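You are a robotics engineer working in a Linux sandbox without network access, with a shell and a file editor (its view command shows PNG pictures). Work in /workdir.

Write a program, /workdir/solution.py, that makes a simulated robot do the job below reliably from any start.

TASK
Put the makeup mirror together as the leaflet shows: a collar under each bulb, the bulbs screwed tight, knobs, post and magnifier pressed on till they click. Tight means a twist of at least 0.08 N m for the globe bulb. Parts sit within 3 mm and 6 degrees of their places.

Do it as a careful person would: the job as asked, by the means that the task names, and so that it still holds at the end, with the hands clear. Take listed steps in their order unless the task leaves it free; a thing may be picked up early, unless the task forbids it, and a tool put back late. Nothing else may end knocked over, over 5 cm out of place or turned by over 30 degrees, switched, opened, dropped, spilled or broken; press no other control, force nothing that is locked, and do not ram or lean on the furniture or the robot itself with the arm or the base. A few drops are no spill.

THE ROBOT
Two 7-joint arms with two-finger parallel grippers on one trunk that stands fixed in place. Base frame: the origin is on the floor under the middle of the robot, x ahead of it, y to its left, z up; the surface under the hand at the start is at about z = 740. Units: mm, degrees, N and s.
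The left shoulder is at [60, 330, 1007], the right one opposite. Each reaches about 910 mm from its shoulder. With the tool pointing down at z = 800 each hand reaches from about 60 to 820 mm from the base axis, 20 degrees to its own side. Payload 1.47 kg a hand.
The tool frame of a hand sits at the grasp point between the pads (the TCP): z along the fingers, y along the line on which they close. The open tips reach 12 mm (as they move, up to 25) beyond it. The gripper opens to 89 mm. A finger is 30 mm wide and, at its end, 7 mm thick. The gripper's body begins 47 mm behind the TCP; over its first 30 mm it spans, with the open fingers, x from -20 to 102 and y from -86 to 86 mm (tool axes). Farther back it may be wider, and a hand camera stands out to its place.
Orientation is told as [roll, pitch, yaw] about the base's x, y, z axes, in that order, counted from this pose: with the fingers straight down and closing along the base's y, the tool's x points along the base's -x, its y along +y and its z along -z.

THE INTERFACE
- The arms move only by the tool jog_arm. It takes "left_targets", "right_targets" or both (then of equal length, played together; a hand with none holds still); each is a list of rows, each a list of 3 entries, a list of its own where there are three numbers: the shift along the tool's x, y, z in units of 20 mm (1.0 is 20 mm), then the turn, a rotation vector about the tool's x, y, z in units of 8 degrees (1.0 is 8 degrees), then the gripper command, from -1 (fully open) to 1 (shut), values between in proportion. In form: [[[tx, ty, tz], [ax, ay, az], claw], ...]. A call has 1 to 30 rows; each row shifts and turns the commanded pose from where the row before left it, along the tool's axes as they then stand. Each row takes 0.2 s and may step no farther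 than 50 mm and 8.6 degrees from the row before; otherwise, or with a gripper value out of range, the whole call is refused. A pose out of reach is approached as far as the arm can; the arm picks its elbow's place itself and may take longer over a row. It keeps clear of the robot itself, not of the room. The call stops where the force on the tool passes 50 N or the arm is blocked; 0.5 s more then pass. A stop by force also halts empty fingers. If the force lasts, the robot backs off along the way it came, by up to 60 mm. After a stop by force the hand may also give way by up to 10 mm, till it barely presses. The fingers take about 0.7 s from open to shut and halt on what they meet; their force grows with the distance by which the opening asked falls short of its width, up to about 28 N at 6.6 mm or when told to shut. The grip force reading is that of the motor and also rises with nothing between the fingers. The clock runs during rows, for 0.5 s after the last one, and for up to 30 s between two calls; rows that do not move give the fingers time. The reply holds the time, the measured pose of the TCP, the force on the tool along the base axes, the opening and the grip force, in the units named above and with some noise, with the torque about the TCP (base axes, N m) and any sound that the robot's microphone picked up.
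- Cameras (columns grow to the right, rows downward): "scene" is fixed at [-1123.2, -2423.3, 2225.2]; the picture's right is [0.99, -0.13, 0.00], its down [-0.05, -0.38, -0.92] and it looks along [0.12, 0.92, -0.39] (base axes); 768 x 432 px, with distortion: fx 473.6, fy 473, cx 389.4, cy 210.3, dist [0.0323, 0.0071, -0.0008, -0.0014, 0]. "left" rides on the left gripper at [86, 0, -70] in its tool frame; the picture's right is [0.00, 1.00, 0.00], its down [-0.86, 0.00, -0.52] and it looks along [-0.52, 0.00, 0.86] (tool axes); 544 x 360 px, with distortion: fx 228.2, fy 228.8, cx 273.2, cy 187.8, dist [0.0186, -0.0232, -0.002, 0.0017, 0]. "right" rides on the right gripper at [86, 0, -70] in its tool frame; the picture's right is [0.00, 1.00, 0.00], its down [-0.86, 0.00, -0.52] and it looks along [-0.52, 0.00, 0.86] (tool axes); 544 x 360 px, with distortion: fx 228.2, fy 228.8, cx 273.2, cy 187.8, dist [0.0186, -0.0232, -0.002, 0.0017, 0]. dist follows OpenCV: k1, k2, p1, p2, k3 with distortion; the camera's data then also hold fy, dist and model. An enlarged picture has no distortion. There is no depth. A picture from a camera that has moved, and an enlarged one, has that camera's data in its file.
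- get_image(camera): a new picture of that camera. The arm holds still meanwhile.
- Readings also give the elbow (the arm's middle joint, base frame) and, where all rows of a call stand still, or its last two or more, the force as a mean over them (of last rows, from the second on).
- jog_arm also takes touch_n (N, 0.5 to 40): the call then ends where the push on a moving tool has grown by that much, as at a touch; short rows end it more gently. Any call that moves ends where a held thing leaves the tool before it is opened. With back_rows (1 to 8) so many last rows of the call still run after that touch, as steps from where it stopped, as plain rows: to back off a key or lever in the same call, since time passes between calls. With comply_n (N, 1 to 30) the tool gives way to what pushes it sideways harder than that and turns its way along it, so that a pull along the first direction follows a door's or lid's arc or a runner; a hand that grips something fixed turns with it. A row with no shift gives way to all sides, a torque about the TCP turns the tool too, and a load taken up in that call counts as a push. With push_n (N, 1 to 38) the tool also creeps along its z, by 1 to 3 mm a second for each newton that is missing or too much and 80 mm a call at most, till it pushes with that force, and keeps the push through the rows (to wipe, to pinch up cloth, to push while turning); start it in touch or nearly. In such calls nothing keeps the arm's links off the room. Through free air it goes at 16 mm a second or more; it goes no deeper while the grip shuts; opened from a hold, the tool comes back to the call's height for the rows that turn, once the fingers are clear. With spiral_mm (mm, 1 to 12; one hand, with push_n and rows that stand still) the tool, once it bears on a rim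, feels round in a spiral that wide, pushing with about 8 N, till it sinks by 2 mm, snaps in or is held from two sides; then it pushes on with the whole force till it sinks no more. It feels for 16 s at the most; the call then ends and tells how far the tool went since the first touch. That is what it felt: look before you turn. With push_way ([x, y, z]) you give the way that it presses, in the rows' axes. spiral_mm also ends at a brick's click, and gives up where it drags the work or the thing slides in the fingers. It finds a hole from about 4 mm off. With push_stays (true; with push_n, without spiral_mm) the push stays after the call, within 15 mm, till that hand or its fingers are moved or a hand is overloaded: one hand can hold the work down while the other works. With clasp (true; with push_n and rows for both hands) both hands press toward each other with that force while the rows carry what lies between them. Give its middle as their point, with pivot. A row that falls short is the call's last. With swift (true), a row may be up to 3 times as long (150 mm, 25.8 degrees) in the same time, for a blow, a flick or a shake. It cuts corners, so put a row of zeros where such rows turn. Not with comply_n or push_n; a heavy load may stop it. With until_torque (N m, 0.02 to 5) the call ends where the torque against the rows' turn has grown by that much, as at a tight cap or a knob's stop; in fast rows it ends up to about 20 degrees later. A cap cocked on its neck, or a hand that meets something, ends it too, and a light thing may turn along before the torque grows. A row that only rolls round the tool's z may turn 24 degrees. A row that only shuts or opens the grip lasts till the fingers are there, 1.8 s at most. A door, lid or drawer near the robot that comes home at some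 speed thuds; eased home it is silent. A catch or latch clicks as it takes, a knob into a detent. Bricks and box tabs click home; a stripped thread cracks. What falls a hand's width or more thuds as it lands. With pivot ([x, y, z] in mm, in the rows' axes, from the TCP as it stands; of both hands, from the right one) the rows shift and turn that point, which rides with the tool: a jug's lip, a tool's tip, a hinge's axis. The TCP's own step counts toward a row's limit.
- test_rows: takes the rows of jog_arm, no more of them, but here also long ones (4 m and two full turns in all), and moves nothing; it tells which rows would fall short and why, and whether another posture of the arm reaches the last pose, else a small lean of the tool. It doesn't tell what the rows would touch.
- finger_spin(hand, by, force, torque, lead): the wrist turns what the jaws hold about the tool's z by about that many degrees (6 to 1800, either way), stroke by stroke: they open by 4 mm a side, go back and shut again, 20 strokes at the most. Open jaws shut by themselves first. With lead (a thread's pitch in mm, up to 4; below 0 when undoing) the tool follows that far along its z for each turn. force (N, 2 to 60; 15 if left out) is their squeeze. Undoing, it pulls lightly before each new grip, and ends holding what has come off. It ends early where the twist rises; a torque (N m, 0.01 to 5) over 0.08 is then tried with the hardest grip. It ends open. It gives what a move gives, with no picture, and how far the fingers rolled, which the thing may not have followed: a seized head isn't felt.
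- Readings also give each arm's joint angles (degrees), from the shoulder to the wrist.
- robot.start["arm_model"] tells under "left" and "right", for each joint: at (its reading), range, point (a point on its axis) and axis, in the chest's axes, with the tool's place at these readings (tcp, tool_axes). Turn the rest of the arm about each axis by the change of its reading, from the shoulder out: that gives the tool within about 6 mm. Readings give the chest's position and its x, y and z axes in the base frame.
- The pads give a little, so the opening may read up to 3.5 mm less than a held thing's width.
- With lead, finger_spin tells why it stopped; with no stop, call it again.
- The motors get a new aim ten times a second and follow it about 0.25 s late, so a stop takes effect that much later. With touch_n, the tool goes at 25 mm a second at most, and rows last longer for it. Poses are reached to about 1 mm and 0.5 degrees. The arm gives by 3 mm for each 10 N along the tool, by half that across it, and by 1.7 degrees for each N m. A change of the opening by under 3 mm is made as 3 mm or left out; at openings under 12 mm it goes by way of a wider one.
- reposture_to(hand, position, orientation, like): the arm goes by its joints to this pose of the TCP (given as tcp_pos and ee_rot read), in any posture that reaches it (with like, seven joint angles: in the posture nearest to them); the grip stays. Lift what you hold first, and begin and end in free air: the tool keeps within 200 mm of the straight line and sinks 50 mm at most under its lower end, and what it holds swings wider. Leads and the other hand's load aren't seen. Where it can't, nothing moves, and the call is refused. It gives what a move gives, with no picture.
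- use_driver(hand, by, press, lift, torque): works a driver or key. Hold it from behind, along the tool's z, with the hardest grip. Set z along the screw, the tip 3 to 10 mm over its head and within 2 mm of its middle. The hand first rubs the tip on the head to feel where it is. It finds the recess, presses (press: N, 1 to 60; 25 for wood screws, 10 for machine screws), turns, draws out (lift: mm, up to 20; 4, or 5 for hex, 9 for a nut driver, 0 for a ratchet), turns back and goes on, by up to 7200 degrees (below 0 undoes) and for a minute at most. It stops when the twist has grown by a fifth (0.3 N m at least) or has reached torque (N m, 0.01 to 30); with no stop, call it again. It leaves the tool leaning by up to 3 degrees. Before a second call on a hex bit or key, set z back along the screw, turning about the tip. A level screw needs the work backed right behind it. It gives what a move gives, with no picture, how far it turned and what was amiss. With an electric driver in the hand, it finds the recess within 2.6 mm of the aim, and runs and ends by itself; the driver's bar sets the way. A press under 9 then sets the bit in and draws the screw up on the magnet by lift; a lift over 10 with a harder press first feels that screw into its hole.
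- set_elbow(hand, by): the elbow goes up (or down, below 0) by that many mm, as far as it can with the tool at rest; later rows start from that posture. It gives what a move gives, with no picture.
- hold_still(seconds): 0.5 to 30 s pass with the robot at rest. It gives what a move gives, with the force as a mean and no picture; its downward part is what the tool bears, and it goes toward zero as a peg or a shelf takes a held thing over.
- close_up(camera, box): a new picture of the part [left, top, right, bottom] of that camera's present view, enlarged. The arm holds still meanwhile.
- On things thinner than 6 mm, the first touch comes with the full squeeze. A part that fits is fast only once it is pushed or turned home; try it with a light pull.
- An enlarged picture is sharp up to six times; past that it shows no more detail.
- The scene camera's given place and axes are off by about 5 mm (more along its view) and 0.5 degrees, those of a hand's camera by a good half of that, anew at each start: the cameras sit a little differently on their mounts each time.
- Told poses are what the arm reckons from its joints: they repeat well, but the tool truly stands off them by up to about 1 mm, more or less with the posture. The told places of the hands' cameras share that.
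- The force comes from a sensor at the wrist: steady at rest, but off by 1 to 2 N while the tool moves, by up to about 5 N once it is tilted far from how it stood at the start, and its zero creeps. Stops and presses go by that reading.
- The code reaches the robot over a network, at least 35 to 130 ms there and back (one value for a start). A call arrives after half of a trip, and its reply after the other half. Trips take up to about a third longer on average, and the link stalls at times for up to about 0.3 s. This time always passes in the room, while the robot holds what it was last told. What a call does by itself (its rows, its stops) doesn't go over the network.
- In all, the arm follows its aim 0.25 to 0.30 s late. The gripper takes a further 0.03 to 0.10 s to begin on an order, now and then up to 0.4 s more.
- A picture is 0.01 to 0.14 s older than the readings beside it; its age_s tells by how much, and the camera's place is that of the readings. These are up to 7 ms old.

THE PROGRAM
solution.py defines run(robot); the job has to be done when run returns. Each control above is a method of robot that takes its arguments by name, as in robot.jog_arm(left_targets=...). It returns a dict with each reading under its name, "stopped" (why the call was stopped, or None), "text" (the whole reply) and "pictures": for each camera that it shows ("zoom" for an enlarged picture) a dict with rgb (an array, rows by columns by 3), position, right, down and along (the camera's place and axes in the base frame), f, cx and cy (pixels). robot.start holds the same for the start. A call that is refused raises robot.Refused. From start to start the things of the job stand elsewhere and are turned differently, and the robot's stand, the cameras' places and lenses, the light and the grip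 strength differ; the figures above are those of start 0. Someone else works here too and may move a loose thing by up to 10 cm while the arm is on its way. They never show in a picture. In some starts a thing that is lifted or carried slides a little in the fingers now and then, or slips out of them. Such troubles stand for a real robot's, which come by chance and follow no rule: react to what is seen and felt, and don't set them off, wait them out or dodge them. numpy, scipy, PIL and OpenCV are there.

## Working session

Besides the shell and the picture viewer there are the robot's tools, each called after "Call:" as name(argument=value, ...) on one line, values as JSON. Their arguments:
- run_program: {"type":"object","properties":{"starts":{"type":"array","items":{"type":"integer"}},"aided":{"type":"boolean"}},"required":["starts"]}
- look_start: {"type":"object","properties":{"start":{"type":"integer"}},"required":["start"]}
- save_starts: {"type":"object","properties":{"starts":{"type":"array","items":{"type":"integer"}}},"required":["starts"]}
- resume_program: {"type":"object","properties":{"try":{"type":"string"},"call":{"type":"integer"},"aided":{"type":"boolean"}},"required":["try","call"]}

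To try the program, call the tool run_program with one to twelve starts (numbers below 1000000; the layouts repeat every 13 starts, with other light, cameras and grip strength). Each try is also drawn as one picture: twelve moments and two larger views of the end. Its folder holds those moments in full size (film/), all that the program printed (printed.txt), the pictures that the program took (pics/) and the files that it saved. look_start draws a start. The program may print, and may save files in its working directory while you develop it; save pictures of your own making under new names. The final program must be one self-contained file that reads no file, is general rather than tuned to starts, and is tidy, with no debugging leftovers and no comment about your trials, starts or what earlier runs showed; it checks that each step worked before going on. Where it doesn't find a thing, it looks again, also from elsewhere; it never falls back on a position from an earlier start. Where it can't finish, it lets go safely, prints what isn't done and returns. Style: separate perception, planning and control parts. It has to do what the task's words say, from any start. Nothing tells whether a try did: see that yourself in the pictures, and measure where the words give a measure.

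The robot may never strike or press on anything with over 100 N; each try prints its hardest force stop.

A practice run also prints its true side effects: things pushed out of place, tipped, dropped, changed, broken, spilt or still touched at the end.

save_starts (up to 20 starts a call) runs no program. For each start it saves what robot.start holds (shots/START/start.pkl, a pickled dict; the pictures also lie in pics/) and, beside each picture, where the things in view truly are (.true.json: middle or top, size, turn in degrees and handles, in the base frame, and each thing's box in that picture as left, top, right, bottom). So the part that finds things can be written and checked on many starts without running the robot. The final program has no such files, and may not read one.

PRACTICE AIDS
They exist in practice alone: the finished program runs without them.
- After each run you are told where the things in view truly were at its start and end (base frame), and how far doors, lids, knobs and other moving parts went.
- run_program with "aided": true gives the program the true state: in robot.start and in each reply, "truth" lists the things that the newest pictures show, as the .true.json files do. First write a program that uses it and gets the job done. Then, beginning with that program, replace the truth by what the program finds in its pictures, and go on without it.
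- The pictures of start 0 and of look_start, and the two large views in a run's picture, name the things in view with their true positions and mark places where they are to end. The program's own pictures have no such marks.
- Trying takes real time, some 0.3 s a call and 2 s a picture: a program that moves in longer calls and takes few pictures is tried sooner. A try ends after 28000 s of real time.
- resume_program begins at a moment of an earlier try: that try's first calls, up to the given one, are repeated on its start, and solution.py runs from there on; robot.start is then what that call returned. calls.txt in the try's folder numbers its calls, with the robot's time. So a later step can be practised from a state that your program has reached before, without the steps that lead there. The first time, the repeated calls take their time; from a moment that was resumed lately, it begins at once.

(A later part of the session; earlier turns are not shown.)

Call:
run_program(starts=[52,53,55,56,57,58,59,60,61,62,63,64])

```text
start 52: the program ran to its end; ended at 1740 s after 943 calls; force stops 0; side effects: none; picture: runs/015_start52/film.png
truly, at the start (base frame, mm): makeup mirror middle [681.0, -81.0, 769.0], turned -98.0 degrees; bulb collar middle [635.0, -285.0, 755.0], turned -98.0 degrees; bulb collar middle [609.0, -453.0, 755.0], turned 5.0 degrees; bulb collar middle [702.0, -295.0, 755.0], turned -98.0 degrees; bulb collar middle [678.0, -418.0, 755.0], turned -138.0 degrees; bulb collar middle [769.0, -304.0, 755.0], turned -98.0 degrees; bulb collar middle [773.0, -389.0, 755.0], turned 114.0 degrees; globe bulb middle [651.0, 310.0, 769.0], turned 122.0 degrees; globe bulb middle [726.0, 160.0, 784.0], turned -98.0 degrees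; globe bulb middle [800.0, 149.0, 784.0], turned -98.0 degrees; globe bulb middle [511.0, 225.0, 757.0], turned 180.0 degrees; globe bulb middle [596.0, 314.0, 769.0], turned -47.0 degrees; globe bulb middle [868.0, 221.0, 769.0], turned 144.0 degrees; control knob middle [506.0, -400.0, 757.0], turned -89.0 degrees; control knob middle [742.0, -479.0, 757.0], turned -31.0 degrees; magnifier post middle [563.0, -277.0, 770.0], turned -98.0 degrees
truly, at the end (base frame, mm): makeup mirror middle [680.0, -81.0, 769.0], turned -98.0 degrees; bulb collar middle [582.0, -188.0, 781.0], turned 156.0 degrees; bulb collar middle [663.0, -200.0, 781.0], turned -22.0 degrees; globe bulb middle [663.0, -200.0, 806.0], turned -165.0 degrees; globe bulb middle [778.0, 26.0, 806.0], turned 160.0 degrees; globe bulb middle [697.0, 38.0, 806.0], turned -113.0 degrees; globe bulb middle [744.0, -212.0, 806.0], turned -20.0 degrees; globe bulb middle [616.0, 49.0, 806.0], turned 134.0 degrees; globe bulb middle [582.0, -188.0, 806.0], turned -130.0 degrees; magnifier middle [585.0, -68.0, 802.0], turned -12.0 degrees
The mirror is put together.

start 53: the program ran to its end; ended at 1794 s after 883 calls; force stops 0; side effects: none; picture: runs/015_start53/film.png
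truly, at the start (base frame, mm): makeup mirror middle [537.0, 32.0, 768.0], turned 166.0 degrees; bulb collar middle [593.0, -172.0, 755.0], turned 14.0 degrees; bulb collar middle [591.0, -229.0, 755.0], turned -163.0 degrees; bulb collar middle [683.0, -197.0, 755.0], turned -88.0 degrees; bulb collar middle [686.0, -265.0, 755.0], turned -88.0 degrees; bulb collar middle [751.0, -195.0, 755.0], turned -88.0 degrees; bulb collar middle [768.0, -236.0, 755.0], turned 116.0 degrees; globe bulb middle [444.0, 248.0, 760.0], turned 1.0 degrees; globe bulb middle [626.0, 254.0, 784.0], turned -88.0 degrees; globe bulb middle [701.0, 257.0, 784.0], turned -88.0 degrees; globe bulb middle [363.0, 358.0, 760.0], turned -82.0 degrees; globe bulb middle [551.0, 448.0, 757.0], turned 138.0 degrees; globe bulb middle [647.0, 375.0, 769.0], turned -55.0 degrees; control knob middle [537.0, -346.0, 757.0], turned 99.0 degrees; control knob middle [715.0, -452.0, 748.0], turned 1.0 degrees; magnifier post middle [544.0, -204.0, 770.0], turned -88.0 degrees
truly, at the end (base frame, mm): makeup mirror middle [537.0, 33.0, 768.0], turned 165.0 degrees; bulb collar middle [400.0, -16.0, 779.0], turned 88.0 degrees; bulb collar middle [421.0, 63.0, 779.0], turned 152.0 degrees; bulb collar middle [442.0, 143.0, 779.0], turned -169.0 degrees; globe bulb middle [400.0, -16.0, 803.0], turned 2.0 degrees; globe bulb middle [653.0, 2.0, 806.0], turned -14.0 degrees; globe bulb middle [674.0, 81.0, 807.0], turned 176.0 degrees; globe bulb middle [421.0, 64.0, 803.0], turned 153.0 degrees; globe bulb middle [632.0, -77.0, 806.0], turned 86.0 degrees; globe bulb middle [442.0, 143.0, 804.0], turned 41.0 degrees; control knob middle [503.0, 147.0, 782.0], turned 60.0 degrees; magnifier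 middle [561.0, 126.0, 801.0], turned -76.0 degrees
The mirror is put together.

start 55: the program ran to its end; ended at 1909 s after 949 calls; force stops 0; side effects: none; picture: runs/015_start55/film.png
truly, at the start (base frame, mm): makeup mirror middle [613.0, -63.0, 769.0], turned -90.0 degrees; bulb collar middle [594.0, -237.0, 755.0], turned -174.0 degrees; bulb collar middle [599.0, -324.0, 755.0], turned 84.0 degrees; bulb collar middle [664.0, -271.0, 755.0], turned -90.0 degrees; bulb collar middle [746.0, -392.0, 755.0], turned 59.0 degrees; bulb collar middle [732.0, -271.0, 755.0], turned -90.0 degrees; bulb collar middle [670.0, -355.0, 755.0], turned -90.0 degrees; globe bulb middle [473.0, 303.0, 769.0], turned 33.0 degrees; globe bulb middle [615.0, 351.0, 760.0], turned 10.0 degrees; globe bulb middle [757.0, 280.0, 766.0], turned 41.0 degrees; globe bulb middle [338.0, 112.0, 757.0], turned -13.0 degrees; globe bulb middle [622.0, 257.0, 784.0], turned -90.0 degrees; globe bulb middle [690.0, 315.0, 769.0], turned 49.0 degrees; control knob middle [492.0, -447.0, 757.0], turned 166.0 degrees; control knob middle [715.0, -502.0, 748.0], turned -60.0 degrees; magnifier post middle [524.0, -273.0, 770.0], turned -90.0 degrees
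truly, at the end (base frame, mm): makeup mirror middle [613.0, -62.0, 769.0], turned -90.0 degrees; bulb collar middle [613.0, -183.0, 781.0], turned 82.0 degrees; bulb collar middle [531.0, 57.0, 781.0], turned 164.0 degrees; bulb collar middle [614.0, 58.0, 781.0], turned 30.0 degrees; bulb collar middle [696.0, -182.0, 781.0], turned -76.0 degrees; globe bulb middle [531.0, 57.0, 806.0], turned 177.0 degrees; globe bulb middle [531.0, -183.0, 806.0], turned -4.0 degrees; globe bulb middle [613.0, 58.0, 806.0], turned -124.0 degrees; globe bulb middle [695.0, -182.0, 806.0], turned 143.0 degrees; globe bulb middle [695.0, 58.0, 806.0], turned 0.0 degrees; globe bulb middle [613.0, -182.0, 806.0], turned 35.0 degrees; control knob middle [511.0, -1.0, 783.0], turned -135.0 degrees; magnifier middle [517.0, -63.0, 802.0], turned 22.0 degrees
collar: it is not where it was seen
bulb: the arm was stopped on its way
The mirror is put together.

start 56: the program did not end by itself; ended at 103 s after 67 calls; force stops 0; side effects: none; picture: runs/015_start56/film.png
truly, at the start (base frame, mm): makeup mirror middle [668.0, -15.0, 769.0], turned -95.0 degrees; bulb collar middle [632.0, -220.0, 755.0], turned -95.0 degrees; bulb collar middle [599.0, -337.0, 755.0], turned 156.0 degrees; bulb collar middle [692.0, -194.0, 755.0], turned 155.0 degrees; bulb collar middle [671.0, -402.0, 755.0], turned -130.0 degrees; bulb collar middle [750.0, -248.0, 755.0], turned -150.0 degrees; bulb collar middle [751.0, -398.0, 755.0], turned -19.0 degrees; globe bulb middle [567.0, 253.0, 769.0], turned -90.0 degrees; globe bulb middle [606.0, 367.0, 769.0], turned -157.0 degrees; globe bulb middle [776.0, 221.0, 784.0], turned -31.0 degrees; globe bulb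 middle [500.0, 190.0, 760.0], turned -109.0 degrees; globe bulb middle [708.0, 303.0, 784.0], turned -95.0 degrees; globe bulb middle [766.0, 368.0, 769.0], turned 53.0 degrees; control knob middle [532.0, -458.0, 748.0], turned 169.0 degrees; control knob middle [723.0, -326.0, 757.0], turned 170.0 degrees; magnifier post middle [584.0, -246.0, 758.0], turned -50.0 degrees
truly, at the end (base frame, mm): makeup mirror middle [668.0, -15.0, 769.0], turned -95.0 degrees; bulb collar middle [632.0, -220.0, 755.0], turned -95.0 degrees; bulb collar middle [599.0, -337.0, 755.0], turned 156.0 degrees; bulb collar middle [692.0, -194.0, 755.0], turned 155.0 degrees; bulb collar middle [671.0, -402.0, 755.0], turned -130.0 degrees; bulb collar middle [750.0, -248.0, 755.0], turned -150.0 degrees; bulb collar middle [751.0, -398.0, 755.0], turned -19.0 degrees; globe bulb middle [567.0, 253.0, 769.0], turned -90.0 degrees; globe bulb middle [606.0, 367.0, 769.0], turned -157.0 degrees; globe bulb middle [500.0, 190.0, 760.0], turned -109.0 degrees; globe bulb middle [708.0, 303.0, 784.0], turned -95.0 degrees; globe bulb middle [766.0, 368.0, 769.0], turned 53.0 degrees; control knob middle [532.0, -458.0, 748.0], turned 169.0 degrees; control knob middle [723.0, -326.0, 757.0], turned 170.0 degrees; magnifier post middle [584.0, -246.0, 758.0], turned -50.0 degrees; magnifier middle [497.0, -305.0, 759.0], turned 140.0 degrees

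start 57: the program ran to its end; ended at 1644 s after 884 calls; force stops 0; side effects: globe is still touched; picture: runs/015_start57/film.png
truly, at the start (base frame, mm): makeup mirror middle [584.0, -46.0, 768.0], turned -9.0 degrees; bulb collar middle [605.0, -255.0, 755.0], turned -94.0 degrees; bulb collar middle [532.0, -402.0, 755.0], turned -85.0 degrees; bulb collar middle [654.0, -233.0, 755.0], turned -25.0 degrees; bulb collar middle [702.0, -304.0, 755.0], turned -145.0 degrees; bulb collar middle [740.0, -264.0, 755.0], turned -94.0 degrees; bulb collar middle [760.0, -333.0, 755.0], turned 169.0 degrees; globe bulb middle [586.0, 200.0, 784.0], turned -94.0 degrees; globe bulb middle [535.0, 336.0, 769.0], turned 10.0 degrees; globe bulb middle [803.0, 255.0, 766.0], turned -36.0 degrees; globe bulb middle [510.0, 212.0, 769.0], turned 68.0 degrees; globe bulb middle [625.0, 338.0, 769.0], turned -42.0 degrees; globe bulb middle [753.0, 388.0, 757.0], turned 101.0 degrees; control knob middle [457.0, -390.0, 757.0], turned -143.0 degrees; control knob middle [720.0, -402.0, 757.0], turned 67.0 degrees; magnifier post middle [533.0, -252.0, 770.0], turned -94.0 degrees
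truly, at the end (base frame, mm): makeup mirror middle [584.0, -45.0, 768.0], turned -9.0 degrees; bulb collar middle [466.0, -26.0, 779.0], turned 19.0 degrees; bulb collar middle [479.0, 56.0, 779.0], turned -124.0 degrees; bulb collar middle [453.0, -107.0, 779.0], turned -146.0 degrees; globe bulb middle [716.0, 17.0, 806.0], turned -101.0 degrees; globe bulb middle [466.0, -26.0, 804.0], turned 11.0 degrees; globe bulb middle [372.0, -6.0, 932.0], turned 144.0 degrees; globe bulb middle [690.0, -145.0, 806.0], turned 76.0 degrees; globe bulb middle [630.0, 333.0, 769.0], turned -43.0 degrees; globe bulb middle [703.0, -64.0, 806.0], turned -154.0 degrees; magnifier middle [569.0, -140.0, 801.0], turned 71.0 degrees; fitting board middle [641.0, -49.0, 754.0], turned -94.0 degrees
collar: it is not where it was seen
bulb: the arm finds no way
bulb: the arm finds no way
bulb: the arm finds no way
DEV STOP

start 58: the simulator could not run this start; take another

start 59: the simulator could not run this start; take another

start 60: the program ran to its end; ended at 1680 s after 918 calls; force stops 0; side effects: globe is still touched; picture: runs/015_start60/film.png
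truly, at the start (base frame, mm): makeup mirror middle [646.0, -90.0, 769.0], turned -93.0 degrees; bulb collar middle [608.0, -267.0, 755.0], turned 123.0 degrees; bulb collar middle [585.0, -382.0, 755.0], turned 77.0 degrees; bulb collar middle [685.0, -301.0, 755.0], turned -93.0 degrees; bulb collar middle [674.0, -522.0, 746.0], turned 56.0 degrees; bulb collar middle [753.0, -305.0, 755.0], turned -93.0 degrees; bulb collar middle [681.0, -344.0, 755.0], turned -176.0 degrees; globe bulb middle [467.0, 28.0, 760.0], turned -71.0 degrees; globe bulb middle [669.0, 154.0, 784.0], turned -93.0 degrees; globe bulb middle [791.0, 164.0, 771.0], turned -21.0 degrees; globe bulb middle [542.0, 290.0, 769.0], turned 131.0 degrees; globe bulb middle [795.0, 252.0, 769.0], turned -153.0 degrees; globe bulb middle [704.0, 292.0, 769.0], turned 161.0 degrees; control knob middle [618.0, -523.0, 748.0], turned 63.0 degrees; control knob middle [718.0, -405.0, 757.0], turned -115.0 degrees; magnifier post middle [545.0, -295.0, 770.0], turned -93.0 degrees
truly, at the end (base frame, mm): makeup mirror middle [645.0, -89.0, 769.0], turned -93.0 degrees; bulb collar middle [570.0, 35.0, 781.0], turned 122.0 degrees; bulb collar middle [652.0, 31.0, 781.0], turned -167.0 degrees; bulb collar middle [638.0, -209.0, 781.0], turned -109.0 degrees; bulb collar middle [556.0, -205.0, 781.0], turned 102.0 degrees; bulb collar middle [720.0, -214.0, 781.0], turned -1.0 degrees; globe bulb middle [638.0, -209.0, 806.0], turned -11.0 degrees; globe bulb middle [734.0, 26.0, 806.0], turned 110.0 degrees; globe bulb middle [413.0, -12.0, 934.0], turned -150.0 degrees; globe bulb middle [720.0, -214.0, 806.0], turned 135.0 degrees; globe bulb middle [557.0, -204.0, 806.0], turned 27.0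 degrees; globe bulb middle [570.0, 35.0, 806.0], turned 86.0 degrees; magnifier middle [549.0, -84.0, 802.0], turned 48.0 degrees; fitting board middle [651.0, -90.0, 754.0], turned -93.0 degrees
bulb: the arm was stopped on its way
bulb: the arm finds no way
DEV STOP

start 61: the program ran to its end; ended at 1989 s after 969 calls; force stops 0; side effects: none; picture: runs/015_start61/film.png
truly, at the start (base frame, mm): makeup mirror middle [648.0, -112.0, 769.0], turned -96.0 degrees; bulb collar middle [609.0, -317.0, 755.0], turned -96.0 degrees; bulb collar middle [630.0, -387.0, 755.0], turned 70.0 degrees; bulb collar middle [678.0, -328.0, 755.0], turned -10.0 degrees; bulb collar middle [662.0, -557.0, 746.0], turned 100.0 degrees; bulb collar middle [744.0, -332.0, 755.0], turned -96.0 degrees; bulb collar middle [744.0, -431.0, 755.0], turned 102.0 degrees; globe bulb middle [412.0, 90.0, 760.0], turned 14.0 degrees; globe bulb middle [828.0, 199.0, 769.0], turned 31.0 degrees; globe bulb middle [803.0, 62.0, 769.0], turned -64.0 degrees; globe bulb middle [471.0, 6.0, 760.0], turned 19.0 degrees; globe bulb middle [766.0, 251.0, 769.0], turned -42.0 degrees; globe bulb middle [715.0, 287.0, 760.0], turned 7.0 degrees; control knob middle [578.0, -470.0, 757.0], turned 101.0 degrees; control knob middle [691.0, -410.0, 757.0], turned 80.0 degrees; magnifier post middle [533.0, -271.0, 758.0], turned -3.0 degrees
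truly, at the end (base frame, mm): makeup mirror middle [651.0, -111.0, 769.0], turned -96.0 degrees; bulb collar middle [556.0, -222.0, 781.0], turned 8.0 degrees; globe bulb middle [745.0, -1.0, 806.0], turned 42.0 degrees; globe bulb middle [638.0, -231.0, 806.0], turned -176.0 degrees; globe bulb middle [556.0, -222.0, 806.0], turned 101.0 degrees; globe bulb middle [664.0, 8.0, 806.0], turned -165.0 degrees; globe bulb middle [582.0, 17.0, 806.0], turned -125.0 degrees; globe bulb middle [719.0, -239.0, 806.0], turned 163.0 degrees; control knob middle [542.0, -162.0, 783.0], turned 42.0 degrees; magnifier middle [555.0, -101.0, 802.0], turned 120.0 degrees
The mirror is put together.

start 62: the program ran to its end; ended at 1689 s after 930 calls; force stops 0; side effects: none; picture: runs/015_start62/film.png
truly, at the start (base frame, mm): makeup mirror middle [671.0, 116.0, 769.0], turned -84.0 degrees; bulb collar middle [677.0, -93.0, 755.0], turned -84.0 degrees; bulb collar middle [625.0, -328.0, 746.0], turned 178.0 degrees; bulb collar middle [725.0, -94.0, 755.0], turned -179.0 degrees; bulb collar middle [801.0, -176.0, 755.0], turned 7.0 degrees; bulb collar middle [792.0, -74.0, 755.0], turned -3.0 degrees; bulb collar middle [765.0, -248.0, 755.0], turned 18.0 degrees; globe bulb middle [487.0, 447.0, 769.0], turned -23.0 degrees; globe bulb middle [779.0, 394.0, 768.0], turned -111.0 degrees; globe bulb middle [616.0, 590.0, 757.0], turned -5.0 degrees; globe bulb middle [463.0, 295.0, 760.0], turned 30.0 degrees; globe bulb middle [627.0, 495.0, 769.0], turned -16.0 degrees; globe bulb middle [564.0, 553.0, 757.0], turned 89.0 degrees; control knob middle [682.0, -266.0, 757.0], turned 6.0 degrees; control knob middle [853.0, -132.0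, 757.0], turned -100.0 degrees; magnifier post middle [606.0, -103.0, 770.0], turned -84.0 degrees
truly, at the end (base frame, mm): makeup mirror middle [671.0, 117.0, 769.0], turned -84.0 degrees; bulb collar middle [766.0, 6.0, 781.0], turned -114.0 degrees; bulb collar middle [683.0, -2.0, 781.0], turned -137.0 degrees; bulb collar middle [576.0, 227.0, 781.0], turned -4.0 degrees; bulb collar middle [602.0, -11.0, 781.0], turned -42.0 degrees; globe bulb middle [684.0, -3.0, 806.0], turned -108.0 degrees; globe bulb middle [576.0, 227.0, 806.0], turned -34.0 degrees; globe bulb middle [602.0, -11.0, 806.0], turned -56.0 degrees; globe bulb middle [765.0, 6.0, 806.0], turned 164.0 degrees; globe bulb middle [739.0, 245.0, 806.0], turned 74.0 degrees; globe bulb middle [658.0, 236.0, 806.0], turned -30.0 degrees; control knob middle [562.0, 167.0, 783.0], turned -42.0 degrees; magnifier middle [575.0, 106.0, 802.0], turned -80.0 degrees
The mirror is put together.

start 63: the program ran to its end; ended at 1806 s after 863 calls; force stops 1, the hardest at 53 N; side effects: none; picture: runs/015_start63/film.png
truly, at the start (base frame, mm): makeup mirror middle [563.0, 51.0, 769.0], turned -103.0 degrees; bulb collar middle [614.0, -208.0, 755.0], turned -91.0 degrees; bulb collar middle [565.0, -464.0, 746.0], turned 47.0 degrees; bulb collar middle [682.0, -208.0, 755.0], turned -91.0 degrees; bulb collar middle [777.0, -314.0, 755.0], turned -82.0 degrees; bulb collar middle [750.0, -209.0, 755.0], turned -91.0 degrees; bulb collar middle [687.0, -253.0, 755.0], turned 3.0 degrees; globe bulb middle [473.0, 294.0, 769.0], turned 108.0 degrees; globe bulb middle [645.0, 245.0, 784.0], turned -91.0 degrees; globe bulb middle [738.0, 309.0, 799.0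], turned 60.0 degrees; globe bulb middle [493.0, 347.0, 769.0], turned -33.0 degrees; globe bulb middle [679.0, 446.0, 757.0], turned -26.0 degrees; globe bulb middle [646.0, 414.0, 760.0], turned -51.0 degrees; control knob middle [535.0, -280.0, 757.0], turned 152.0 degrees; control knob middle [715.0, -386.0, 757.0], turned 131.0 degrees; magnifier post middle [554.0, -174.0, 758.0], turned 32.0 degrees
truly, at the end (base frame, mm): makeup mirror middle [565.0, 50.0, 769.0], turned -103.0 degrees; bulb collar middle [512.0, 186.0, 781.0], turned -96.0 degrees; bulb collar middle [458.0, -47.0, 781.0], turned 150.0 degrees; bulb collar middle [617.0, -85.0, 781.0], turned -12.0 degrees; globe bulb middle [512.0, 186.0, 806.0], turned -64.0 degrees; globe bulb middle [617.0, -85.0, 806.0], turned -177.0 degrees; globe bulb middle [672.0, 149.0, 806.0], turned 45.0 degrees; globe bulb middle [457.0, -48.0, 806.0], turned -42.0 degrees; globe bulb middle [537.0, -66.0, 806.0], turned 64.0 degrees; globe bulb middle [592.0, 167.0, 806.0], turned -115.0 degrees; control knob middle [480.0, 134.0, 783.0], turned -27.0 degrees; control knob middle [451.0, 13.0, 783.0], turned 3.0 degrees; magnifier middle [471.0, 72.0, 802.0], turned 88.0 degrees
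The mirror is put together.

start 64: the program ran to its end; ended at 1854 s after 1026 calls; force stops 0; side effects: none; picture: runs/015_start64/film.png
truly, at the start (base frame, mm): makeup mirror middle [564.0, -179.0, 768.0], turned 171.0 degrees; bulb collar middle [597.0, -406.0, 755.0], turned -100.0 degrees; bulb collar middle [585.0, -473.0, 755.0], turned -100.0 degrees; bulb collar middle [649.0, -379.0, 755.0], turned 70.0 degrees; bulb collar middle [682.0, -667.0, 746.0], turned -51.0 degrees; bulb collar middle [731.0, -429.0, 755.0], turned -100.0 degrees; bulb collar middle [734.0, -586.0, 755.0], turned -174.0 degrees; globe bulb middle [550.0, 144.0, 769.0], turned -24.0 degrees; globe bulb middle [831.0, -16.0, 769.0], turned -83.0 degrees; globe bulb middle [775.0, 23.0, 784.0], turned -100.0 degrees; globe bulb middle [621.0, 176.0, 769.0], turned -122.0 degrees; globe bulb middle [835.0, 113.0, 766.0], turned 112.0 degrees; globe bulb middle [744.0, 159.0, 769.0], turned 20.0 degrees; control knob middle [561.0, -511.0, 757.0], turned 180.0 degrees; control knob middle [752.0, -495.0, 757.0], turned 4.0 degrees; magnifier post middle [525.0, -395.0, 770.0], turned -100.0 degrees
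truly, at the end (base frame, mm): makeup mirror middle [565.0, -179.0, 768.0], turned 171.0 degrees; bulb collar middle [459.0, -79.0, 779.0], turned 10.0 degrees; bulb collar middle [670.0, -279.0, 781.0], turned 64.0 degrees; bulb collar middle [446.0, -160.0, 779.0], turned -130.0 degrees; bulb collar middle [433.0, -241.0, 779.0], turned -80.0 degrees; globe bulb middle [670.0, -280.0, 806.0], turned -152.0 degrees; globe bulb middle [683.0, -199.0, 806.0], turned 147.0 degrees; globe bulb middle [696.0, -118.0, 806.0], turned -70.0 degrees; globe bulb middle [433.0, -241.0, 803.0], turned 49.0 degrees; globe bulb middle [446.0, -160.0, 803.0], turned 14.0 degrees; globe bulb middle [459.0, -79.0, 803.0], turned 41.0 degrees; magnifier middle [580.0, -85.0, 801.0], turned 150.0 degrees
collar: the fingers did not take it properly
bulb: the fingers do not get round it
The mirror is put together.
```

```bash
cd /workdir; ls dev/src; wc -l dev/src/*; ls runs | tail -15; for s in 57 60; do echo ==== $s; grep -nE "TROUBLE|REFUSED|STOPPED|DEV" runs/015_start$s/log.txt | cut -c1-400; ls runs/015_start$s; done
```

```text
00_head.py
01_dbg.py
10_shapes.py
12_hand.py
14_things.py
20_view.py
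22_survey.py
24_scene.py
30_kinematics.py
32_space.py
34_planner.py
40_arm.py
42_job.py
   113 dev/src/00_head.py
     6 dev/src/01_dbg.py
   142 dev/src/10_shapes.py
    31 dev/src/12_hand.py
    82 dev/src/14_things.py
   261 dev/src/20_view.py
   138 dev/src/22_survey.py
   251 dev/src/24_scene.py
    65 dev/src/30_kinematics.py
    54 dev/src/32_space.py
   353 dev/src/34_planner.py
   209 dev/src/40_arm.py
   375 dev/src/42_job.py
  2080 total
014_start49
014_start50
014_start51
015_start52
015_start53
015_start55
015_start56
015_start57
015_start58
015_start59
015_start60
015_start61
015_start62
015_start63
015_start64
==== 57
98:[ 801] TROUBLE it is not where it was seen
373:[4038]   REFUSED it found no way there; nothing moved [636.22  30.6  948.99] [ 23.55  20.26  -1.81 104.18  48.72  36.34   8.  ]
374:[4039]   REFUSED it found no way there; nothing moved [ 565.22   67.48 1028.99] [-57.56   2.15  78.47 117.49  39.61  40.61  16.  ]
375:[4041]   REFUSED it found no way there; nothing moved [636.22  30.6  948.99] [ 23.55  20.26  -1.81 104.18  48.72  36.34   8.  ]
376:[4046]   REFUSED it found no way there; nothing moved [680.59   7.56 888.99] [18.02 34.19  5.96 93.33 46.15 31.96  8.  ]
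377:[4047]   REFUSED it found no way there; nothing moved [ 629.47    1.85 1062.27] [ 11.16  12.15  14.47 102.44  43.78  35.3    8.  ]
378:[4048]   REFUSED it found no way there; nothing moved [ 560.15   41.79 1142.27] [ 56.6   -6.82 -32.56 111.3   36.55  42.51  16.  ]
379:[4050]   REFUSED it found no way there; nothing moved [ 672.79  -23.1  1002.27] [29.54 24.67 -5.38 93.23 54.75 35.17  0.  ]
380:[4051]   REFUSED it found no way there; nothing moved [ 629.47    1.85 1062.27] [ 11.16  12.15  14.47 102.44  43.78  35.3    8.  ]
381:[4051] TROUBLE the arm finds no way
382:[4056]   REFUSED it found no way there; nothing moved [ 557.59   63.57 1028.07] [ 42.75  -4.37 -16.61 126.02  33.32  25.12 -72.  ]
383:[4057]   REFUSED it found no way there; nothing moved [ 487.06  101.32 1108.07] [ 24.3  -23.52  -1.04 131.7   26.03  38.5  -64.  ]
384:[4059]   REFUSED it found no way there; nothing moved [601.67  39.97 968.07] [ 16.99   9.76  10.75 119.07  41.1   18.76 -80.  ]
385:[4060]   REFUSED it found no way there; nothing moved [601.67  39.97 968.07] [ 16.99   9.76  10.75 119.07  41.1   18.76 -80.  ]
386:[4062]   REFUSED it found no way there; nothing moved [ 557.59   63.57 1028.07] [ 42.75  -4.37 -16.61 126.02  33.32  25.12 -72.  ]
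387:[4063]   REFUSED it found no way there; nothing moved [601.67  39.97 968.07] [ 16.99   9.76  10.75 119.07  41.1   18.76 -80.  ]
388:[4065]   REFUSED it found no way there; nothing moved [ 557.59   63.57 1028.07] [ 42.75  -4.37 -16.61 126.02  33.32  25.12 -72.  ]
389:[4066]   REFUSED it found no way there; nothing moved [601.67  39.97 968.07] [ 16.99   9.76  10.75 119.07  41.1   18.76 -80.  ]
431:[4369]   REFUSED it found no way there; nothing moved [ 410.79  115.95 1000.52] [ 20.27 -19.93  14.37 133.71  -5.88  56.58 -24.  ]
432:[4371]   REFUSED it found no way there; nothing moved [ 374.34  122.05 1080.05] [ 42.44 -19.84  -7.36 118.07  -2.52  81.63 -24.  ]
433:[4372]   REFUSED it found no way there; nothing moved [ 410.79  115.95 1000.52] [ 20.27 -19.93  14.37 133.71  -5.88  56.58 -24.  ]
434:[4373]   REFUSED it found no way there; nothing moved [ 273.49  105.33 1024.81] [ 19.43 -36.1   20.87 137.17  12.42  77.39 -32.  ]
435:[4375]   REFUSED it found no way there; nothing moved [ 410.79  115.95 1000.52] [ 20.27 -19.93  14.37 133.71  -5.88  56.58 -24.  ]
436:[4376]   REFUSED it found no way there; nothing moved [ 410.79  115.95 1000.52] [ 20.27 -19.93  14.37 133.71  -5.88  56.58 -24.  ]
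437:[4378]   REFUSED it found no way there; nothing moved [ 410.79  115.95 1000.52] [ 20.27 -19.93  14.37 133.71  -5.88  56.58 -24.  ]
438:[4379]   REFUSED it found no way there; nothing moved [ 410.79  115.95 1000.52] [ 20.27 -19.93  14.37 133.71  -5.88  56.58 -24.  ]
439:[4379] TROUBLE the arm finds no way
464:[4567]   REFUSED it found no way there; nothing moved [ 356.46   61.86 1046.3 ] [ 40.53 -40.08   0.21 152.28   7.7   33.61  64.  ]
465:[4577]   REFUSED it found no way there; nothing moved [ 450.08 -100.26  880.71] [ 33.75  14.14  14.63 127.63  15.76   9.41 152.  ]
466:[4579]   REFUSED it found no way there; nothing moved [ 416.49  -63.22 1000.71] [ 25.03  -7.53  21.19 130.44  19.15  28.18 152.  ]
467:[4584]   REFUSED it found no way there; nothing moved [ 450.08 -100.26  880.71] [ 33.75  14.14  14.63 127.63  15.76   9.41 152.  ]
468:[4586]   REFUSED it found no way there; nothing moved [ 393.94   11.59 1255.64] [ 52.95 -38.26  -7.9  133.37  -6.27  24.84  80.  ]
469:[4589]   REFUSED it found no way there; nothing moved [ 451.85  -43.6  1175.64] [ 57.42 -21.39 -13.74 134.16  -6.89   6.95  80.  ]
470:[4590]   REFUSED it found no way there; nothing moved [ 416.49  -63.22 1000.71] [ 25.03  -7.53  21.19 130.44  19.15  28.18 152.  ]
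471:[4592]   REFUSED it found no way there; nothing moved [ 488.05  -78.09 1115.64] [ 78.77  -9.06 -37.06 131.45 -16.56  -3.9   88.  ]
472:[4592] TROUBLE the arm finds no way
calls.txt
film
film.png
log.txt
mounts.pkl
pics
printed.txt
solution.py
survey1.pkl
survey2.pkl
survey3.pkl
survey4.pkl
trouble1.pkl
trouble2.pkl
trouble3.pkl
trouble4.pkl
==== 60
281:[2919]   STOPPED reposture_to stopped (left hand): the arm was blocked; the commanded pose is now the measured one
282:[2919] TROUBLE the arm was stopped on its way
461:[4809]   REFUSED it found no way there; nothing moved [643.6   34.92 879.68] [ 25.77  25.26   4.56 117.14  26.9   -2.58 152.  ]
462:[4811]   REFUSED it found no way there; nothing moved [570.72  32.88 953.18] [ -2.86   8.57  30.03 134.61 -15.5   -8.49  88.  ]
463:[4812]   REFUSED it found no way there; nothing moved [ 458.34   98.24 1093.18] [ 39.78 -33.09 -10.09 147.48  -5.48  18.76  80.  ]
464:[4818]   REFUSED it found no way there; nothing moved [643.6   34.92 879.68] [ 25.77  25.26   4.56 117.14  26.9   -2.58 152.  ]
465:[4819]   REFUSED it found no way there; nothing moved [598.98  57.47 999.68] [ 27.52   3.93  -0.27 124.9   10.31  11.41 168.  ]
466:[4821]   REFUSED it found no way there; nothing moved [ 537.81   38.23 1075.92] [ 44.11 -11.42 -13.18 135.96  -5.26   4.25  80.  ]
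467:[4823]   REFUSED it found no way there; nothing moved [ 527.58   93.56 1079.68] [  1.18 -18.18  24.03 132.24  22.5   25.83 160.  ]
468:[4824]   REFUSED it found no way there; nothing moved [ 580.48   12.18 1015.92] [ -9.91   5.06  37.81 129.59 -23.86  -4.74  96.  ]
469:[4824] TROUBLE the arm finds no way
calls.txt
film
film.png
log.txt
mounts.pkl
pics
printed.txt
solution.py
survey1.pkl
survey2.pkl
trouble1.pkl
trouble2.pkl
```

```bash
cd /workdir; cat dev/src/40_arm.py
```

```text
# ------------------------------------------------------------------- control

class Trouble(Exception):
    """A step that didn't turn out as planned."""


def expect(condition, complaint):
    if not condition:
        raise Trouble(complaint)


class Body:
    """The robot, its latest readings and the number of clicks that it has heard."""

    def __init__(self, robot):
        self.robot, self.readings, self.clicks = robot, robot.start, 0

    def call(self, control, **arguments):
        reply = getattr(self.robot, control)(**arguments)
        if 'left_tcp_pos' in reply:
            self.readings = reply
        heard = ' '.join(line for line in reply['text'].splitlines() if line.startswith('heard'))
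        self.clicks += 'snap' in heard or 'click' in heard
        if heard: note('  HEARD', heard)  # DBG
        if reply.get('stopped') and not any(w in reply['stopped'] for w in ('changed by as much', 'torque grew')): note('  STOPPED', control, reply['stopped'][:200])  # DBG
        self.calls = getattr(self, 'calls', 0) + 1  # DBG
        if 'truth' in reply: self.truth = reply['truth']  # DBG
        return reply


@dataclass
class Load:
    """A part in the hand, where it sits there, and how it was taken."""
    thing: Thing
    grip: Pose
    take: Move


class Arm:
    """One arm with its gripper."""

    def __init__(self, body, hand, planner):
        self.body, self.hand, self.planner = body, hand, planner
        self.claw, self.load = -1., None

    def reading(self, name):
        return np.array(self.body.readings[f'{self.hand}_{name}'], float)

    @property
    def tool(self):
        turned = Rotation.from_euler('xyz', self.reading('ee_rot'), degrees=True)
        return Pose(self.reading('tcp_pos'), turned.as_matrix() @ TOOL_DOWN)

    @property
    def opening(self):
        return float(self.reading('gripper_width'))

    @property
    def part(self):
        return self.tool @ self.load.grip

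    def held(self, tool):
        """What the hand holds, as a list of (shape, pose), with the hand at this pose."""
        return [(self.load.thing.kind.shape, tool @ self.load.grip)] if self.load else []

    def send(self, rows, **options):
        """Play rows; tells why they were stopped, if they were."""
        for i in range(0, len(rows), 30):
            stopped = self.body.call('jog_arm', **{f'{self.hand}_targets': rows[i:i + 30]}, **options)['stopped']
            if stopped:
                return stopped
        return None

    def stay(self, rows, **options):
        return self.send([[[0, 0, 0], [0, 0, 0], self.claw]] * rows, **options)

    def jog(self, *path, step=20., **options):
        """Go in straight lines through these poses."""
        rows, here = [], self.tool
        for pose in path:
            way = here.inverse() @ pose
            spin = Rotation.from_matrix(way.R).as_rotvec(degrees=True)
            count = max(1, math.ceil(np.linalg.norm(way.p) / step), math.ceil(np.linalg.norm(spin) / 8.3))
            for i in range(count):
                shift = Rotation.from_rotvec(-spin * i / count, degrees=True).apply(way.p / count)
                rows.append([(shift / 20).tolist(), (spin / count / 8).tolist(), self.claw])
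            here = pose
        return self.send(rows, **options)

    def set_opening(self, opening):
        claw = float(np.clip(1 - 2 * opening / OPEN, -1, 1))
        if claw != self.claw:
            self.claw = claw
            self.stay(1)

    def settle(self, tool, tolerance, point=(0, 0, 20)):
        """Correct the pose till a point of the hand is within the tolerance of where it should be."""
        for _ in range(3):
            error = np.linalg.norm((self.tool(point) - tool(point)) * [1, 1, 0.5])
            if error < tolerance and self.tool.gap(tool)[1] < 1:
                return
            expect(error < 6 and not self.jog(tool), 'the hand does not get to its place')

    def feel(self, *path, force=3., step=1.5):
        """Go slowly through these poses; True if a touch ends that early."""
        return bool(self.jog(*path, step=step, touch_n=force))

    def lower(self, *path):
        """Go through these poses, where nothing should be in the way."""
        for _ in range(3):
            if not self.feel(*path, force=4.5, step=4.):
                return
            path = [pose for pose in path[:-1] if pose.p[2] < self.tool.p[2]] + [path[-1]]
        raise Trouble('something is in the way')

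    def push(self, force, way, idle):
        """Press along a direction while giving way sideways; `idle` is the force that is read in free air."""
        way = unit(way)
        self.stay(6, push_n=float(np.clip(force - idle @ way, 1, 38)), push_way=(self.tool.R.T @ way).tolist(),
                  comply_n=float(2 + np.linalg.norm(np.cross(idle, way))))
        note('  push', force, self.tool.p, self.reading('ee_rot'), 'F', self.reading('contact_force'), 'idle', idle)  # DBG

    def rise(self, height=HOVER):
        self.jog(self.tool.shifted(height * UP))

    @contextmanager
    def retreating(self, opening=None):
        """Whatever happens in the block, the hand rises after it, having first opened if that is asked."""
        level = self.tool.p[2]
        try:
            yield
        finally:
            if opening:
                self.set_opening(opening)
            self.rise(level - self.tool.p[2])

    def outline(self):
        """Points on the hand and on what it holds."""
        points = list(hand_points(round(self.opening)))
        if self.load:
            points.append(self.load.grip(self.load.thing.kind.shape.skin(5)))
        return np.vstack(points)

    def reposture(self, tool, joints):
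        """One move by the joints; False if the robot refuses it."""
        angles = Rotation.from_matrix(tool.R @ TOOL_DOWN).as_euler('xyz', degrees=True)
        try:
            reply = self.body.call('reposture_to', hand=self.hand, position=tool.p.tolist(),
                                   orientation=angles.tolist(), like=joints.tolist())
        except self.body.robot.Refused:
            import sys; note('  REFUSED', str(sys.exc_info()[1])[:200], tool.p, joints)  # DBG
            return False
        expect(not reply['stopped'], 'the arm was stopped on its way')
        return True

    def travel(self, tool, joints):
        """Go to a pose and posture by a free way."""
        forward = self.planner.kinematics[self.hand].forward
        for attempt in range(8):
            routes = self.planner.routes(self.hand, self.reading('joint angles'), joints, self.outline())
            via = next(islice(routes, attempt, None), None)
            expect(via is not None, 'there is no free way')
            if all(self.reposture(forward(stop)[0], stop) for stop in via) and self.reposture(tool, joints):
                self.body.call('hold_still', seconds=0.5)
                note('  travel', self.hand, len(via), tool.p, 'err', self.tool.gap(tool)[0], np.abs(self.reading('joint angles') - joints).max())  # DBG
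                return
        raise Trouble('the arm finds no way')


class Eye:
    """The camera on one hand."""
    FINGER_BOXES = ([130, 215, 250, 295], [297, 215, 417, 295])

    def __init__(self, arm):
        self.arm = arm
        if 'arm_model' not in arm.body.robot.start: arm.body.robot.start.setdefault('pictures', {})[arm.hand] = self.take('get_image')  # DBG
        picture = arm.body.robot.start['pictures'][arm.hand]
        self.told = self.mount = arm.tool.inverse() @ camera_pose(picture)
        self.lens, self.certainty = self.view(picture), 0.

    def take(self, control, **arguments):
        pictures = self.arm.body.call(control, camera=self.arm.hand, **arguments)['pictures']
        return pictures['zoom' if arguments else self.arm.hand]

    def view(self, picture):
        return View(picture, self.told, self.mount, self.arm.opening, self.arm.hand)

    def outlook(self, tool):
        """A view that tells what a picture would show with the hand at this pose."""
        return self.lens.placed(tool, self.mount, self.arm.opening)

    def calibrate(self):
        """Measure how the camera sits on the hand, unless that is known well. The fingers must be wide open."""
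        if self.certainty < 0.6:
            fit = find_mount([self.view(self.take('close_up', box=box)) for box in self.FINGER_BOXES])
            note('calibrate', self.arm.hand, fit.score, fit.pose.p)  # DBG
            if fit.score > max(self.certainty, 0.3):
                self.mount, self.certainty = fit.pose, fit.score

    def zoom(self, point, radius):
        """An enlarged view of what lies within the radius of a point."""
        outlook = self.outlook(self.arm.tool)
        size = np.array([outlook.width, outlook.height])
        pixel = outlook.project(point)
        half = np.clip(radius * outlook.scale(point), 30, 170) * size / size[1]
        middle = np.clip(pixel, half, size - half)
        return self.view(self.take('close_up', box=np.r_[middle - half, middle + half].round().astype(int).tolist()))
```

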